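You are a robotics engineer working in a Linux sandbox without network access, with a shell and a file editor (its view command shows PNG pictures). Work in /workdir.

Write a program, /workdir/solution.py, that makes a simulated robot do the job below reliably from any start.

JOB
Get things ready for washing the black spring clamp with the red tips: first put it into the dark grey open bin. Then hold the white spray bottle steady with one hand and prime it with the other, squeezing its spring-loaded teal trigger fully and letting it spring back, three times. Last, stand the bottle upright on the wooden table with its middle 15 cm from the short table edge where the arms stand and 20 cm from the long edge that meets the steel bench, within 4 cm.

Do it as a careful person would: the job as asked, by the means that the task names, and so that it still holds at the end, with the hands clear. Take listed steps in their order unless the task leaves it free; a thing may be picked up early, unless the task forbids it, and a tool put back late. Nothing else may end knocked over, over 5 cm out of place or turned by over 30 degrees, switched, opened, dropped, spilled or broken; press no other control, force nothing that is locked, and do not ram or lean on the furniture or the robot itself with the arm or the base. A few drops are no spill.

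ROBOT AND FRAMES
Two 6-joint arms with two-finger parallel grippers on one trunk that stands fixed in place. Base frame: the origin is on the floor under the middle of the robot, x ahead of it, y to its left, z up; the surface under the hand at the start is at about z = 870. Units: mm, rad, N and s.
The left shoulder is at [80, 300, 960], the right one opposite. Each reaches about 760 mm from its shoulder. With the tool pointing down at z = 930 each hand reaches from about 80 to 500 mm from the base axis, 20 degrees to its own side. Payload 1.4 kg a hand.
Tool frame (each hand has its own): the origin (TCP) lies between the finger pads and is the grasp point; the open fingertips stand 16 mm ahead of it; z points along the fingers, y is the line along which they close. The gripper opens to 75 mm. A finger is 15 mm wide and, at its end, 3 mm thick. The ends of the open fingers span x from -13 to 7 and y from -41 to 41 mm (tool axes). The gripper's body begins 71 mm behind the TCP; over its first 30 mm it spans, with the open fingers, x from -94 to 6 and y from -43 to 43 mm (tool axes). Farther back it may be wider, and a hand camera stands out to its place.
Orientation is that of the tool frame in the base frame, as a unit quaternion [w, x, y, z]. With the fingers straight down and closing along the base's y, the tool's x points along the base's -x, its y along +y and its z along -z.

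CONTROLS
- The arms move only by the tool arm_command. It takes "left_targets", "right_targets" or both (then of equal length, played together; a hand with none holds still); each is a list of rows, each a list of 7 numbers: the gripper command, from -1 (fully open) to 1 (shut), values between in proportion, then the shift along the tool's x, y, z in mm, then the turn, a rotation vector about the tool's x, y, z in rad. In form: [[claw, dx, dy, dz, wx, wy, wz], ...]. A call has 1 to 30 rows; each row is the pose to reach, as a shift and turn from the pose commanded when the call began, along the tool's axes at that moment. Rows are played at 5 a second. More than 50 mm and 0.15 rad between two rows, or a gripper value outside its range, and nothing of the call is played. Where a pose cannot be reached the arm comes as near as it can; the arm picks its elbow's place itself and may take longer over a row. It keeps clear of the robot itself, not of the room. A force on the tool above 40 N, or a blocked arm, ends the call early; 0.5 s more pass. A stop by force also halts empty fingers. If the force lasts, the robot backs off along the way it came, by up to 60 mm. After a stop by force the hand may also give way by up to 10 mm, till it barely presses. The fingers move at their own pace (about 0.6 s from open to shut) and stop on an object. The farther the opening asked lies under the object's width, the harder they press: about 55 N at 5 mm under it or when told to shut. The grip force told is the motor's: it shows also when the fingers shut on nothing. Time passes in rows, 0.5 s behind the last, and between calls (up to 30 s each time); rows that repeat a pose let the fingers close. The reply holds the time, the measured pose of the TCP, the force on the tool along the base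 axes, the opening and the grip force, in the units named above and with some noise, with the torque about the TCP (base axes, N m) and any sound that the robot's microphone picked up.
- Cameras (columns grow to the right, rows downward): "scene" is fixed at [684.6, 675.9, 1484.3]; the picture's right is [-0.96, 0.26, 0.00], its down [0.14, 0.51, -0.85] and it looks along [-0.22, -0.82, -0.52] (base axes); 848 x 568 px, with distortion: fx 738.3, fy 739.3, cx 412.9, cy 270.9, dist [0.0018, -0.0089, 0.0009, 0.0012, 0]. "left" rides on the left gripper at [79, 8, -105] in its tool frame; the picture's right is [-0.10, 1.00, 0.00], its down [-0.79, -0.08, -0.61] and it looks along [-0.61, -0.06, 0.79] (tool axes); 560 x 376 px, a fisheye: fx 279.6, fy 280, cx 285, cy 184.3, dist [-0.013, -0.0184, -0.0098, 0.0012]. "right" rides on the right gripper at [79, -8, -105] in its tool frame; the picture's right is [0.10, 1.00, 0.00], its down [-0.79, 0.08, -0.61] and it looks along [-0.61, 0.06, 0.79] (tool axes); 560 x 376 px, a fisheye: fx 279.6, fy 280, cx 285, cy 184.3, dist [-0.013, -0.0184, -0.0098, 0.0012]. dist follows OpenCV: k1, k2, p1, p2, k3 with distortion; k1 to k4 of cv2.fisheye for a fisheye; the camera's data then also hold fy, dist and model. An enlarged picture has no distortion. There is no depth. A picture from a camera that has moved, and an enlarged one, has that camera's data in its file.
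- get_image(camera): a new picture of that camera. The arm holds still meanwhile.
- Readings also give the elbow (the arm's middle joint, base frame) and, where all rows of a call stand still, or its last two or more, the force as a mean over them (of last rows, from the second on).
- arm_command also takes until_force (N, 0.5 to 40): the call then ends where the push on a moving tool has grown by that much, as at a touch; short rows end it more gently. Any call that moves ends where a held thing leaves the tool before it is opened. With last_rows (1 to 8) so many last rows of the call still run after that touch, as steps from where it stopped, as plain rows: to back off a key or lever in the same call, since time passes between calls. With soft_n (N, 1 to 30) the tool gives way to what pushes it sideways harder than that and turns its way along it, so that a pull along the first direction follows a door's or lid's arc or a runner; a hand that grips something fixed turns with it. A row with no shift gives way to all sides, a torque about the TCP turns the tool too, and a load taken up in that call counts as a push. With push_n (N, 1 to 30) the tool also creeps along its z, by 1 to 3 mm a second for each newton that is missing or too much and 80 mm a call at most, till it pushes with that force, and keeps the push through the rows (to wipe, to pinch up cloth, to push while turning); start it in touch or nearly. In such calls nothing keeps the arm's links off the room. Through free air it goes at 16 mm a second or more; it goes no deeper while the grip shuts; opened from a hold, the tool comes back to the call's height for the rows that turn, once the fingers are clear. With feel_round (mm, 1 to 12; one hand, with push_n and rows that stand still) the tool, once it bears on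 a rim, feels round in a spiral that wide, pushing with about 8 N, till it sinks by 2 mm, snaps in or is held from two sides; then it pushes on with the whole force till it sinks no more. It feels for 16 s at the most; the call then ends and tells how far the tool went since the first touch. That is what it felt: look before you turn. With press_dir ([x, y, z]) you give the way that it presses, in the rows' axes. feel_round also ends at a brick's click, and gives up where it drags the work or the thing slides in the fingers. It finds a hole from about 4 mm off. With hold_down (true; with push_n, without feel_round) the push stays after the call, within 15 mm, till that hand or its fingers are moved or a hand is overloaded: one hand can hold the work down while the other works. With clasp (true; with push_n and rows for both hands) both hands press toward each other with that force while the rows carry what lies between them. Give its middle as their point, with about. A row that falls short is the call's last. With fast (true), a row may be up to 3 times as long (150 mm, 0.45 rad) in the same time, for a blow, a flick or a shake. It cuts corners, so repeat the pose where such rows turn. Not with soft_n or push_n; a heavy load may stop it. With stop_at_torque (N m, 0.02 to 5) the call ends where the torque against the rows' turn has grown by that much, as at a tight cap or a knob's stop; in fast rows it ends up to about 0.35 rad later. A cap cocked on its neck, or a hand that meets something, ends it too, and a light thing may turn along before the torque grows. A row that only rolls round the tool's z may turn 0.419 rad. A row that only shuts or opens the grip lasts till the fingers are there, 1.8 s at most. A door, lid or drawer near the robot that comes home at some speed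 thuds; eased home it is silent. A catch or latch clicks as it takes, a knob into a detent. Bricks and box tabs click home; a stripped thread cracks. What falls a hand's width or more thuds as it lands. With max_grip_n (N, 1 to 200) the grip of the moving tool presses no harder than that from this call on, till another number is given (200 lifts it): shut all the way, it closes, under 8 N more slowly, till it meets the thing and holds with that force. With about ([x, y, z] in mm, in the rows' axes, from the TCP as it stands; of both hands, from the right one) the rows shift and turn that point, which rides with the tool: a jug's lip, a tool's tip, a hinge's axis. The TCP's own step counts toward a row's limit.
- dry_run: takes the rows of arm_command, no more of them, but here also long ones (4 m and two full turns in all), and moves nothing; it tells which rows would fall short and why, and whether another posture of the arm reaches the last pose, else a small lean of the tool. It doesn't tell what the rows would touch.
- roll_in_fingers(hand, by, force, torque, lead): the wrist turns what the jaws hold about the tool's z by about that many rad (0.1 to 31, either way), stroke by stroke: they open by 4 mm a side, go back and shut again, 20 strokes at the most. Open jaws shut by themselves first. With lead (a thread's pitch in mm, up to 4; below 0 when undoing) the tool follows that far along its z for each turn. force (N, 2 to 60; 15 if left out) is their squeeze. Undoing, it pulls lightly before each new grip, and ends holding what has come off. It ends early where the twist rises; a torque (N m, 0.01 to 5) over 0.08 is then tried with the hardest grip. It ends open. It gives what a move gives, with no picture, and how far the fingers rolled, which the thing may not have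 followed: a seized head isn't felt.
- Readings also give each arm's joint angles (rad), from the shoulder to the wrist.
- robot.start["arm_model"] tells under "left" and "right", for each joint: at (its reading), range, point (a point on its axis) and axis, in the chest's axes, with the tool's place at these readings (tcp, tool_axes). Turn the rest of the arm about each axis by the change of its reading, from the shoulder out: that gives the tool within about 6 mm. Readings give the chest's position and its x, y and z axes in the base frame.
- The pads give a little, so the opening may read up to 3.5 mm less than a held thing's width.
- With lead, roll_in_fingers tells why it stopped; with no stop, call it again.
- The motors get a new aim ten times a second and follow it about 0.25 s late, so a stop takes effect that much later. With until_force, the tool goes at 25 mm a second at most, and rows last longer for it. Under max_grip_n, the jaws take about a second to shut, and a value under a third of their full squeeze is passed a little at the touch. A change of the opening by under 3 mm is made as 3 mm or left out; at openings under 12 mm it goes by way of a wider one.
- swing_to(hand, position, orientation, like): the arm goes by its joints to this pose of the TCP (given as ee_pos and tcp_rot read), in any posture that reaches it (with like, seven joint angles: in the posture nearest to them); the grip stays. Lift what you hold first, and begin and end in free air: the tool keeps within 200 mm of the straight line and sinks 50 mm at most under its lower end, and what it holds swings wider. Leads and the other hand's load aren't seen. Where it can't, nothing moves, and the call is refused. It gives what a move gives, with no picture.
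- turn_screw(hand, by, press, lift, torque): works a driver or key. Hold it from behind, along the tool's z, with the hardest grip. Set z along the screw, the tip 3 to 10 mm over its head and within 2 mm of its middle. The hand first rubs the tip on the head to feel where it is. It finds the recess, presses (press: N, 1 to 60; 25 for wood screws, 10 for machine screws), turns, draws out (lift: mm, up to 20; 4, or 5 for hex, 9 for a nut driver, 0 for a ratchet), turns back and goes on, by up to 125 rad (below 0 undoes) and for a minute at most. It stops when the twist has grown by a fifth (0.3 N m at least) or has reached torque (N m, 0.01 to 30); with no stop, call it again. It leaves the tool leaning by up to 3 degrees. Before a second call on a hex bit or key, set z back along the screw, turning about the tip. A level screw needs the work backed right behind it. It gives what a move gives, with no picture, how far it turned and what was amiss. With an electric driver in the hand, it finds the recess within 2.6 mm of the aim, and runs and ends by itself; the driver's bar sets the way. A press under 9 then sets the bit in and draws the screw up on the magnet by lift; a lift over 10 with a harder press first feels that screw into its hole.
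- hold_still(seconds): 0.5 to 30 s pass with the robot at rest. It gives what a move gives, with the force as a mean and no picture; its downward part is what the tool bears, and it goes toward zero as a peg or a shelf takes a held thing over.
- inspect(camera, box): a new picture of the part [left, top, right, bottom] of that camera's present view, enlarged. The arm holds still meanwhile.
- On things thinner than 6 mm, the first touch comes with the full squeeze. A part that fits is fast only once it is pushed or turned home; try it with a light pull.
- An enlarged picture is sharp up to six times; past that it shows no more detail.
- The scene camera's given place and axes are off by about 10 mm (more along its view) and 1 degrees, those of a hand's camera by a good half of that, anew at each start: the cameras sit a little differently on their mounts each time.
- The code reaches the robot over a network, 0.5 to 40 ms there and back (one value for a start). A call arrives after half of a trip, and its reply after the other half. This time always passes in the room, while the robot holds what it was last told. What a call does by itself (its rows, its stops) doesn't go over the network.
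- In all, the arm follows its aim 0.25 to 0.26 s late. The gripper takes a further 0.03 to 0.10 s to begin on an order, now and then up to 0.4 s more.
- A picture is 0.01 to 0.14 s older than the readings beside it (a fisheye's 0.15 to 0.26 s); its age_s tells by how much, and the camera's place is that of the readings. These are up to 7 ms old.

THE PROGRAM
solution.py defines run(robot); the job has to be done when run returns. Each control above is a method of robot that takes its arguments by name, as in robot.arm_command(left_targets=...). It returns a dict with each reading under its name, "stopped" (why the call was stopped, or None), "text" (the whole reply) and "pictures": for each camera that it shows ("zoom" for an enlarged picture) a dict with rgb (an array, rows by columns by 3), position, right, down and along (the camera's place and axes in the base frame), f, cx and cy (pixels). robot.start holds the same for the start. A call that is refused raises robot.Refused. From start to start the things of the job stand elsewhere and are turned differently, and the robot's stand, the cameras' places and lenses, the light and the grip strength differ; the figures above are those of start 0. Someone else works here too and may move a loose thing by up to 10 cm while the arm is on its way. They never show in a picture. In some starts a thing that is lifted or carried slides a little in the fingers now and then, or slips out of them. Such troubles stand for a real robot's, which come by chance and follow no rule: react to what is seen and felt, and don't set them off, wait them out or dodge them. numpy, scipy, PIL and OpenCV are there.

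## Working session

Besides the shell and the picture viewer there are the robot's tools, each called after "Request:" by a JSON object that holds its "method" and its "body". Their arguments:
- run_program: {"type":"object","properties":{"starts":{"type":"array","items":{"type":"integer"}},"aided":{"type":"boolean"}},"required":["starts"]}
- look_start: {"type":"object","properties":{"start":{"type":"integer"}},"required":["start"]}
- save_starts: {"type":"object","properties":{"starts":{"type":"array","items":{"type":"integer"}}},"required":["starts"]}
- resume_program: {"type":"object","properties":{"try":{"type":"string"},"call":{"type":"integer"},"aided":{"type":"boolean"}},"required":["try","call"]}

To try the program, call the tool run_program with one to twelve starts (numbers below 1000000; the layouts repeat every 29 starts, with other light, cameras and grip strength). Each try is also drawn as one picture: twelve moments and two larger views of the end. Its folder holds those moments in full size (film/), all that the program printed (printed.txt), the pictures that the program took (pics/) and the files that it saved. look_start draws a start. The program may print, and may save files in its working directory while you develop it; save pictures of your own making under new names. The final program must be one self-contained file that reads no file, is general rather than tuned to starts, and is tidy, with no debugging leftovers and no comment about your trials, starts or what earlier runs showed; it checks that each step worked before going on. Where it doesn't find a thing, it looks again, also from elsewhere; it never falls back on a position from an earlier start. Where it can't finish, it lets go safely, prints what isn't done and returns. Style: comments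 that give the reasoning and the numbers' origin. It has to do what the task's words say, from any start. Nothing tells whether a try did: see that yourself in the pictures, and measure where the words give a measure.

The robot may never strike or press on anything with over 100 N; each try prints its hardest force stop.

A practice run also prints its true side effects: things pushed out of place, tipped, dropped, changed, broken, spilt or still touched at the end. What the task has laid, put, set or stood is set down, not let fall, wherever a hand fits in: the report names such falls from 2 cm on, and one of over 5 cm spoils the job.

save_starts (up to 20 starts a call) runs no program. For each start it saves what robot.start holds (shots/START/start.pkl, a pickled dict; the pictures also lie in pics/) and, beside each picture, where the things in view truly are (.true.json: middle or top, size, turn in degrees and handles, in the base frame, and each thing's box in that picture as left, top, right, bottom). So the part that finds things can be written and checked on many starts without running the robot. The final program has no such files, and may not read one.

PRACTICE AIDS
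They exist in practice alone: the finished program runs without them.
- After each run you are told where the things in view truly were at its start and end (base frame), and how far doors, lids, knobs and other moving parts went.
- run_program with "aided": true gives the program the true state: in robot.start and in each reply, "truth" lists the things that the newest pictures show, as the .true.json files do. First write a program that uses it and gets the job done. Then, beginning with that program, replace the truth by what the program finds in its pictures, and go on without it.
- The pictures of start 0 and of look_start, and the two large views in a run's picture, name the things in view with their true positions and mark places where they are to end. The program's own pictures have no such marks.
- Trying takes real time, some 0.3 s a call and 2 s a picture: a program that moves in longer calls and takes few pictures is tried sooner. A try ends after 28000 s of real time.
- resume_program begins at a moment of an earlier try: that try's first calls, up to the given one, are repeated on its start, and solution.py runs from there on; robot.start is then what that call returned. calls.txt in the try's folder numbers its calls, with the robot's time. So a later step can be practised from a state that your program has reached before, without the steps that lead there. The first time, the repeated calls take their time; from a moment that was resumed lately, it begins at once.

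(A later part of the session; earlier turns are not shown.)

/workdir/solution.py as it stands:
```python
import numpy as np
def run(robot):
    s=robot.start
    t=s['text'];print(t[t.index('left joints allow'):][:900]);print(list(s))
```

```bash
cd /workdir; wc -l dev/src/*; cat dev/build.sh
```

```text
   16 dev/src/00_head.py
  151 dev/src/10_kin.py
  103 dev/src/20_shapes.py
   30 dev/src/25_models.py
   42 dev/src/27_hand.py
  112 dev/src/30_view.py
  248 dev/src/35_world.py
   40 dev/src/36_table.py
   27 dev/src/37_mount.py
  115 dev/src/40_arm.py
   92 dev/src/42_hand.py
   74 dev/src/45_room.py
   97 dev/src/50_sight.py
  339 dev/src/55_plan.py
  329 dev/src/60_job.py
   37 dev/src/exp_motion.py
 1852 total
#!/bin/bash
# build.sh [extra files...]: solution.py = sources + extras + debug wrapper; "final" = sources only
cd /workdir
if [ "$1" = final ]; then cat dev/src/[0-9]*.py > solution.py; else cat dev/src/[0-9]*.py "$@" dev/x_debug.py > solution.py; fi
python3 -c "import ast;ast.parse(open('solution.py').read());exec(open('solution.py').read().replace(\"open('log.txt'\",\"open('/tmp/log.txt'\").replace(\"open('joints.txt'\",\"open('/tmp/joints.txt'\"))" && echo built
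```

```bash
cd /workdir; cat dev/src/60_job.py
```

```text
# ---------------------------------------------------------------- the job
GOAL = np.array([150.0, 200.0, 0.0])  # from the table's short edge and from its bench edge
GOAL_TOLERANCE = 20.0  # half of what is allowed; the rest is for the error in finding the edges
STROKES = 3
TRIES = 7
CLAMP_WEIGHT, BOTTLE_WEIGHT = 1.0, 10.0  # N, from how far they bend the arm
CLAMP_GRIP = 40.0  # N; the fingertips have only a small patch of it to hold on to
DRAG_PRESS = 4.0  # N; enough for the fingertips to hold it better than the table does
HOP_HEIGHT, HOP_LENGTH = 10.0, 200.0  # low, so that a slip does no harm; short, so that it is unhurried
SQUEEZED = 42.0, 53.0  # opening with the trigger home: 63 from collar to trigger, less 12 to 18 of stroke


def lookout(x, y, heading=0.0, dip=1.3):
    """A hand's pose 16 cm over the near end of the table, from where its camera overlooks it."""
    return pose(aimed(heading, dip), [x, y, TABLE_Z + 160])


class Job:
    """The left hand takes the clamp and works the trigger; the right one holds and carries the bottle."""

    def __init__(self, robot):
        self.hands = self.left, self.right = Hand(robot, "left"), Hand(robot, "right")
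        self.sight = Sight(robot, self.hands)
        self.world = self.sight.world
        self.plan = Planner(self.world, self.hands)
        self.corner = None
        self.picked_at = None
        self.at_bottle = []  # the hands whose fingers are round it
        self.drift = np.zeros(2)
        self.strokes = 0

    # ---- getting about

    def travel(self, hand, T):
        hand.follow(self.plan.route(hand, hand.joints(T)), 22.0 if hand.load else 32.0)

    def park(self, hand):
        self.travel(hand, self.plan.clear_of_all(hand, lookout(410, hand.kin.root[1]), 30))

    def close_in(self, hand, name, planner, stations):
        """Go toward a thing by stations, each a function of the planned pose. At each, look at the thing and
        plan anew; if it has been moved meanwhile, begin again with the first. Gives the last plan."""
        plan, stage, seen = planner(hand), 0, False
        for _ in range(len(stations) + 5):
            if plan.cost > FEASIBLE:
                raise Failed(f"the {hand.side} hand cannot get at the {name}")
            if stage == len(stations):
                if not seen:
                    raise Failed(f"the {hand.side} hand does not see the {name}")
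                return plan
            self.travel(hand, stations[stage](plan.pose))
            if hand.load:
                self.check_clamp()
            elif abs(hand.width - plan.opening) > 3:
                hand.grip(plan.opening)
            seen |= self.look_at(hand, name)
            earlier, plan = plan, planner(hand, plan)
            distance, angle = gap(earlier.pose, plan.pose)
            kept = distance < 25 and angle < 0.25 and abs(plan.opening - earlier.opening) < 3
            stage, seen = (stage + 1, seen) if kept else (0, False)
        raise Failed(f"the {name} does not keep still")

    def set_back(self, hand, back, wanted):
        """A station so far back from a pose, on the level, and then as low as leaves the wanted clearance."""
        def station(T):
            ahead = T[:2, 2] / np.linalg.norm(T[:2, 2])
            return self.plan.clear_of_all(hand, shift(*-back * ahead, 30) @ T, wanted)

        return station

    # ---- looking

    def see(self, hand, name):
        if name not in self.sight.look(hand, name)[1]:
            raise Failed(f"the {name} is not where it was")

    def look_at(self, hand, name):
        """Whether the hand sees a thing. If not, the scene camera has to."""
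        seen = name in self.sight.look(hand, name)[1]
        if not seen:
            self.see(None, name)
        return seen

    def look_from(self, hand, T, name=None):
        self.travel(hand, self.plan.clear_of_all(hand, T, 30))
        return self.sight.look(hand, name)

    def find_corner(self):
        """Measure the table's corner, which the scene camera does not always see."""
        self.right.grip(0)  # shut jaws hide less
        for y, heading in ((-230, 0.1), (-150, 0.1), (-330, 0.0)):
            view, shown = self.look_from(self.right, lookout(410, y, heading))
            corner, clarity = table_corner(self.world, view)
            if shown and clarity > 0.45:
                self.corner = corner
                return self.park(self.right)
        raise Failed("the table's edges do not show")

    def seek(self, name):
        """Look for a thing from one place after another."""
        if name in self.sight.look(target=name)[1]:
            return
        for hand, T in ((self.left, lookout(470, 240, -0.15, 1.13)), (self.right, lookout(430, -200, 0.4, 1.13)),
                        (self.left, lookout(560, 380, -0.6, 1.2)), (self.left, lookout(480, 60, -0.3, 1.3))):
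            shown = self.look_from(hand, shift(z=60) @ T, name)[1]
            self.park(hand)
            if name in shown:
                return
        raise Failed(f"the {name} is nowhere to be seen")

    def survey(self):
        self.sight.look()
        for hand in self.hands:
            if hand.T[2, 3] < TABLE_Z + 60:
                hand.swing(hand.raised(hand.q, 80))
        self.find_corner()
        self.look_from(self.left, shift(z=30) @ lookout(500, 240, -0.15, 1.13))

    # ---- the clamp

    def bin_clamp(self):
        if "bin" not in self.world:
            self.seek("bin")
        if not self.left.load:
            if "clamp" not in self.world:
                if self.clamp_is_in_bin():
                    return
                self.seek("clamp")
            self.pick_clamp()
        self.lay_clamp()
        if not self.clamp_is_in_bin():
            raise Failed("the clamp does not show in the bin")

    def pick_clamp(self):
        hand = self.left

        def behind(T):
            return self.plan.clear_of_all(hand, T @ shift(z=-60), 28, up=50)

        while True:
            plan = self.close_in(hand, "clamp", self.plan.pinch_or_drag, (behind, lambda T: hand.above(T, 35)))
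            hand.glide(hand.above(plan.pose, 28))
            if plan.end is None:
                return self.pinch_clamp(plan)
            self.drag_clamp(plan)
            self.travel(hand, behind(plan.end))
            self.look_at(hand, "clamp")

    def drag_clamp(self, plan):
        hand, (along, askew, _, (drawn, *_)) = self.left, plan.choice
        self.plan.drags_left -= 1
        if hand.lower(plan.pose) > 9:
            raise Failed("the fingers have come down on something")
        hand.hop(plan.end, -DRAG_PRESS, -3)
        self.world.put("clamp", Body(self.plan.dragged(*np.array([[along, askew, 0.8 * drawn]]).T)[0], CLAMP), STANDING)
        hand.swing(hand.raised(hand.q, 50), 12)

    def pinch_clamp(self, plan):
        hand = self.left
        self.plan.tried.append(plan.choice[:2])
        if hand.lower(plan.pose) > 7:
            raise Failed("the fingers have come down on something")
        hand.grip(0, CLAMP_GRIP)
        if hand.width < 4:
            hand.grip(plan.opening)
            raise Failed("the jaws have missed the clamp")
        hand.load, hand.weight = (CLAMP, inverse(hand.T) @ self.world["clamp"]), CLAMP_WEIGHT
        self.picked_at = plan
        self.world.forget("clamp")
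        hand.swing(hand.raised(hand.q, 70), 12)

    def check_clamp(self):
        """See that the clamp is still in the jaws, and how it sits there now."""
        if self.left.width < 4:
            raise Failed("the clamp has slipped out")
        self.sight.look_at_load(self.left)

    def lay_clamp(self):
        hand = self.left
        self.check_clamp()
        plan = self.close_in(hand, "bin", self.plan.release, (self.set_back(hand, 110, 30), self.set_back(hand, 40, 20)))
        self.put_down(plan)

    def put_down(self, plan):
        hand = self.left
        self.travel(hand, hand.above(plan.pose, 85))
        hand.lower(plan.pose)
        hand.load, hand.weight = None, 0.0
        hand.grip(plan.opening)
        hand.swing(hand.raised(hand.q, 110), 12)

    def clamp_is_in_bin(self):
        """Whether the red tips show through the bin's opening, to the scene camera or to a hand above it."""
        if red_in_bin(self.world, self.sight.look()[0]):
            return True
        self.left.grip(0)
        self.travel(self.left, self.plan.viewpoint(self.left, self.world["bin"][:3, 3]))
        return red_in_bin(self.world, self.sight.look(self.left, "bin")[0])

    # ---- the bottle

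    def reach_for_bottle(self, hand, planner, stand_offs):
        """Bring a hand's open jaws round the bottle, along their own axis."""
        plan = self.close_in(hand, "bottle", planner, [lambda T, back=back: T @ shift(z=-back) for back in stand_offs])
        self.at_bottle.append(hand)
        hand.glide(plan.pose, 10)
        return plan.pose

    def leave_bottle(self, hand):
        if hand in self.at_bottle:
            hand.grip(FULL_OPENING)
            hand.glide(hand.T @ shift(z=-STAND_OFF - 30))
            self.at_bottle.remove(hand)

    def take_bottle(self):
        hand = self.right
        if hand in self.at_bottle:
            return
        if "bottle" not in self.world:
            self.seek("bottle")
        hand.settle(self.reach_for_bottle(hand, self.plan.head_grip, (STAND_OFF + 30, 40)))
        # Gently at first, so that the hand gives way rather than the bottle.
        hand.grip(0, 10)
        hand.grip(0, 200)
        self.check_bottle()

    def check_bottle(self):
        if abs(self.right.width - 2 * HEAD_HALF_WIDTH) > 6:
            raise Failed("the bottle's head is not in the jaws")

    def carry_bottle(self, cost, spot):
        """Stand the bottle on a spot and let go of it, so that it settles flat on its base."""
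        hand, start = self.right, self.world["bottle"]
        if cost > FEASIBLE:
            raise Failed("there is no room for the bottle")
        hops = int(gap(start, spot)[0] / HOP_LENGTH) + 1
        for stop in blend(start, spot, np.arange(1, hops + 1) / hops):
            self.take_bottle()
            held = inverse(hand.T) @ self.world["bottle"]
            try:
                hand.hop(shift(*-self.drift) @ stop @ inverse(held), BOTTLE_WEIGHT, HOP_HEIGHT)
            finally:
                there = hand.T @ held
                self.world.put("bottle", Body(on_table(*there[:2, 3], yaw_of(there)), BOTTLE), STANDING)
            self.check_bottle()
            self.leave_bottle(hand)
            self.see(hand, "bottle")
            # It hangs a little aslant from the bent wrist and so lands off its spot, much alike each time.
            self.drift = np.clip(self.drift + 0.8 * (self.world["bottle"] - stop)[:2, 3], -15, 15)

    def prime_bottle(self):
        """The bottle stands out of the left hand's reach, so the right one first brings it nearer."""
        self.park(self.left)
        self.take_bottle()
        self.carry_bottle(*self.plan.priming_spot(self.right, self.left, self.corner, apply(self.corner, GOAL)))
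        self.take_bottle()
        hand = self.left
        T = self.reach_for_bottle(hand, self.plan.squeeze, (STAND_OFF, 30))
        while self.strokes < STROKES:
            hand.settle(T)
            self.check_bottle()
            # 45 N is well over what a pump takes. This one clicks near the end of its stroke.
            full = "click" in hand.grip(0, 45)["text"] or SQUEEZED[0] < hand.width < SQUEEZED[1]
            self.strokes += full
            hand.grip(FULL_OPENING)
            if not full:
                raise Failed("the trigger has not gone home")
        self.leave_bottle(hand)

    def stand_bottle(self):
        self.park(self.left)
        goal = apply(self.corner, GOAL)
        if np.linalg.norm(self.world["bottle"][:3, 3] - goal) > GOAL_TOLERANCE:
            self.take_bottle()
            self.carry_bottle(*self.plan.last_spot(self.right, self.corner, goal))
        self.leave_bottle(self.right)
        self.park(self.right)
        self.seek("bottle")
        if np.linalg.norm(self.world["bottle"][:3, 3] - goal) > GOAL_TOLERANCE:
            raise Failed("the bottle stands off its place")

    # ---- when something goes wrong

    def recover(self):
        """Get both hands clear and look over the table again."""
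        for hand in self.hands:
            self.leave_bottle(hand)
        hand = self.left
        if hand.load:
            hand.grip(0, CLAMP_GRIP)
            if hand.width < 4:
                hand.load, hand.weight = None, 0.0
        if hand.T[2, 3] < TABLE_Z + 120:
            hand.swing(hand.raised(hand.q, TABLE_Z + 130 - hand.T[2, 3]), 12)
        self.sight.look()
        for hand in self.hands:
            self.park(hand)
        self.sight.look()

    def give_up(self):
        """A clamp still in hand goes back where it lay."""
        self.recover()
        if self.left.load:
            self.put_down(self.picked_at)
            self.park(self.left)


def succeeds(*actions):
    try:
        for action in actions:
            action()
    except Failed as trouble:
        print(f"Trouble: {trouble}.")
        return False
    return True


def run(robot):
    job = Job(robot)
    steps = [(job.survey, "finding the table's edges"), (job.bin_clamp, "putting the clamp into the bin"),
             (job.prime_bottle, "priming the bottle"), (job.stand_bottle, "standing the bottle in its place")]
    for done, (step, _) in enumerate(steps):
        if not (succeeds(step) or any(succeeds(job.recover, step) for _ in range(TRIES - 1))):
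            succeeds(job.give_up)
            print("Not done: " + "; ".join(words for _, words in steps[done:]) + ".")
            return
    print("Done: the clamp is in the bin, and the bottle is primed and stands in its place.")
```

```bash
cd /workdir; cat dev/src/40_arm.py dev/src/42_hand.py
```

```text
# ---------------------------------------------------------------- moving an arm
# From the readings: friction stops a joint this far short of its command, the arm's own weight leaves the
# shoulder a little low, and a load bends each joint like a spring of this stiffness (N mm per rad).
JOINT_LAG = np.radians([0.25, 0.75, 0.35, 0.4, 0.35, 0.35])
JOINT_SAG = np.radians([0.0, 0.15, 0.0, 0.0, 0.0, 0.0])
STIFFNESS = 1000 * np.array([80.0, 80.0, 85.0, 12.5, 12.0, 20.0])
MOST_ROWS = 30


class Arm:
    """One arm, in terms of its own readings. Rows are relative to the commanded pose, which no reply
    tells, so that is tracked here, as joint angles (aim)."""

    def __init__(self, robot, side):
        self.robot, self.side, self.kin = robot, side, Kinematics(robot.start, side)
        self.claw = -1.0
        self.weight = 0.0  # N, of what hangs in the jaws
        self.note(robot.start)
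        self.aim = self.q.copy()
        self.doubt = 0.5  # the share of a joint's next miss that is put down to an error in aim

    def note(self, reply):
        w, x, y, z = reply[self.side + "_tcp_rot"]
        self.read = pose(Rotation.from_quat([x, y, z, w]).as_matrix(), reply[self.side + "_ee_pos"])
        self.q = self.kin.solve(self.read)[0]  # steadier than the joints' own readings
        self.width = reply[self.side + "_width"]

    def send(self, aims, **options):
        """Play joint commands, one per row. Gives the last reply."""
        for first in range(0, len(aims), MOST_ROWS):
            part = aims[first:first + MOST_ROWS]
            steps = inverse(self.kin.forward(self.aim)) @ self.kin.forward(part)
            rows = np.c_[np.full(len(part), self.claw), steps[:, :3, 3], rotvec(steps[:, :3, :3])]
            try:
                reply = self.robot.arm_command(**{self.side + "_targets": rows.tolist()}, **options)
            except self.robot.Refused as refusal:
                raise Failed(f"a move was refused: {refusal}")
            self.note(reply)
            self.aim = part[-1].copy()
            if reply["stopped"] or "out of reach" in reply["text"]:
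                # The robot has taken its command back to about where the tool is.
                self.aim, self.doubt = self.q.copy(), 0.8
            if reply["stopped"]:
                raise Failed(reply["stopped"])
        return reply

    def sag(self, q, weight):
        """Batch: how far the joints give under a weight at the fingers."""
        heights = self.kin.forward(q[..., None, :] + 1e-3 * np.eye(7, 6))[..., 2, 3]
        levers = (heights[..., :6] - heights[..., 6:]) / 1e-3
        return JOINT_SAG - np.asarray(weight)[..., None] * levers / STIFFNESS

    def aims_for(self, wanted, weight):
        """The commands that take the joints from where they are through the wanted angles, leading each by
        its lag and its sag."""
        wanted = np.vstack([self.q, wanted])
        aims = wanted - self.sag(wanted, weight)
        leads = [np.clip(self.aim - aims[0], -JOINT_LAG, JOINT_LAG)]
        for change in np.diff(wanted, axis=0):
            leads.append(np.clip(leads[-1] + 8 * change, -JOINT_LAG, JOINT_LAG))
        aims += leads
        # What else lies between command and joint fades out on the way. A joint that has no way to go
        # keeps its command, and so stays where it is.
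        fading = 1 - np.linspace(0, 1, len(wanted))[:, None] * (np.ptp(wanted, axis=0) > 1e-4)
        return (aims + (self.aim - aims[0]) * fading)[1:]

    def follow(self, path, pace, free=True):
        """Go along a dense joint path at up to pace mm a row, easing in and out. free: it ends in free air."""
        path = np.vstack([self.q, path])
        poses = self.kin.forward(path)
        moves = inverse(poses[:-1]) @ poses[1:]
        # 300 mm a radian keeps the turn per row under the limit of 0.15 rad at any pace used here.
        lengths = np.maximum(np.linalg.norm(moves[:, :3, 3], axis=1), 300 * np.linalg.norm(rotvec(moves[:, :3, :3]), axis=1))
        along = np.r_[0, np.cumsum(lengths + 1e-6)]
        time = np.linspace(0, 1, int(1.4 * along[-1] / pace) + 4)[1:]
        at = along[-1] * (0.2 * time + 0.8 * ease(time))
        aims = self.aims_for(np.column_stack([np.interp(at, along, joint) for joint in path.T]), self.weight)
        self.send(np.vstack([aims, aims[-1], aims[-1]]))
        if free:
            self.aim += self.doubt * (self.q - path[-1]) * (np.ptp(path, axis=0) > 1e-4)
            self.doubt = max(0.25, 0.6 * self.doubt)

    def nudge(self, target, tolerance):
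        """One correction toward a pose close by, with as few joints as will do, since each joint
        that moves adds its own stick-slip. False if none is needed."""
        def miss(q):
            moves = inverse(target) @ self.kin.forward(q)
            # 100 mm a radian: about what a turn does to the ends of the hand.
            return np.concatenate([moves[..., :3, 3], 100 * rotvec(moves[..., :3, :3])], -1)

        error = miss(self.q)
        if np.linalg.norm(error) < tolerance:
            return False
        J = (miss(self.q + 1e-3 * np.eye(6)) - error).T / 1e-3
        best = None
        for joints in np.indices([2] * 6).reshape(6, -1).T:
            A = J * joints
            step = -np.linalg.solve(A.T @ A + 15 ** 2 * np.eye(6), A.T @ error)
            # Stick-slip leaves a joint about 0.15 degrees from where it was sent.
            cost = np.sum((error + A @ step) ** 2) + np.sum((A * np.radians(0.15)) ** 2)
            if best is None or cost < best[0]:
                best = cost, step
        step = best[1]
        if not np.any(abs(step) > 1e-4):
            return False
        self.follow([self.q + step], pace=8)
        return True

    def grip(self, opening, force=None):
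        """Set the opening (mm); with a force (N), the jaws stop on what they meet and hold with it."""
        self.claw = 1 - 2 * opening / FULL_OPENING
        # Under a force limit the jaws take about a second.
        return self.send(np.tile(self.aim, (7 if force else 3, 1)), max_grip_n=force or 200)


class Hand(Arm):
    """An arm and its camera, in terms of where the fingers truly are. That differs from the readings by
    some millimetres and degrees, which are measured with each picture. Most of it comes from the arm's big
    joints, so it is kept as a shift of the wrist and a turn about it, in the turntable's axes."""

    def __init__(self, robot, side):
        super().__init__(robot, side)
        picture = robot.start["pictures"][side]
        told = inverse(self.read) @ camera_pose(picture)
        mount, found = true_mount(picture, told)
        self.mount = mount if found > 0.6 else told
        self.error = np.zeros(6)
        self.load = None  # the shape that it carries through the air, and that shape's pose in the tool frame

    def seen_at(self, T):
        """Take note of the tool's true pose."""
        error = apply(T, WRIST_IN_TOOL) - apply(self.read, WRIST_IN_TOOL), rotvec(T[:3, :3] @ self.read[:3, :3].T)
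        self.error = np.ravel(error @ turn(2, self.q[0]))

    def corrected(self, T, sign=1):
        """Batch: true tool poses from read ones, or with sign -1 the other way."""
        wrist = apply(T, WRIST_IN_TOOL)
        axes = turn(2, np.arctan2(wrist[..., 1] - self.kin.root[1], wrist[..., 0] - self.kin.root[0]))
        R = axes @ from_rotvec(sign * self.error[3:]) @ np.swapaxes(axes, -1, -2) @ T[..., :3, :3]
        return pose(R, wrist + axes @ (sign * self.error[:3]) - R @ WRIST_IN_TOOL)

    @property
    def T(self):
        return self.corrected(self.read)

    def poses(self, q):
        return self.corrected(self.kin.forward(q))

    def solve(self, T):
        return self.kin.solve(self.corrected(T, -1))

    def joints(self, T):
        q, room = self.solve(T)
        if np.min(room) < 0:
            raise Failed(f"the {self.side} arm cannot reach that far")
        return q

    def raised(self, q, height):
        """Batch: the joints with the tool lifted by the shoulder alone. That is always within reach and
        leaves the other joints at rest, so it is the most exact move that this arm has."""
        lever = np.linalg.norm(self.kin.forward(q)[..., :2, 3] - self.kin.root[:2], axis=-1) - SHOULDER_AHEAD
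        return q - np.asarray(height / lever)[..., None] * np.eye(6)[1]

    def above(self, T, height):
        return self.poses(self.raised(self.joints(T), height))

    def swing(self, q, pace=20.0):
        """Go straight in joint space."""
        self.follow(np.linspace(self.q, q, 20)[1:], pace)

    def glide(self, T, pace=12.0):
        """Go in a straight line."""
        self.follow(self.joints(blend(self.T, T, np.linspace(0, 1, 20)[1:])), pace)

    def lower(self, T):
        """From above a pose, line up the other joints while still in free air, then come down by the shoulder.
        Gives how far above the pose the hand has stayed."""
        q = self.joints(T)
        self.settle(self.poses(np.r_[q[0], self.q[1], q[2:]]))
        self.follow(np.linspace(self.q, np.r_[self.q[0], q[1], self.q[2:]], 20)[1:], 8, free=False)
        for _ in range(2):
            high = self.T[2, 3] - T[2, 3]
            if high > 2.5:  # the shoulder already bears against its friction, so it follows any further step
                self.send(self.raised(self.aim, -min(high, 12) * np.array([0.5, 1, 1, 1])))
        return self.T[2, 3] - T[2, 3]

    def hop(self, T, weight, height):
        """Lift a heavy thing by so many mm, carry it straight to the pose and set it down. The command has
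        to run some 8 cm above the hand for that, and a call that ends so is taken for a blocked arm. So it
        is all one call: 7 rows to take the weight, 14 on the way, 8 to give the weight back, 1 at rest."""
        rows = np.arange(MOST_ROWS + 1)
        borne = ease(rows / 7) - ease((rows - 21) / 8)
        way = self.joints(blend(self.T, T, ease((rows - 7) / 14)))
        self.send(self.aims_for(self.raised(way, height * borne)[1:], weight * borne))

    def settle(self, T, tolerance=3.0):
        """Take out what the joints' friction has left of the way to a pose."""
        for _ in range(3):
            if not self.nudge(self.corrected(T, -1), tolerance):
                break

    def parts(self, margin, with_camera=True):
        """The hand and its load as (shape, pose in the tool frame)."""
        shape = hand_shape(round(self.width), margin, with_camera)
        return [(shape, np.eye(4))] + ([self.load] if self.load else [])
```

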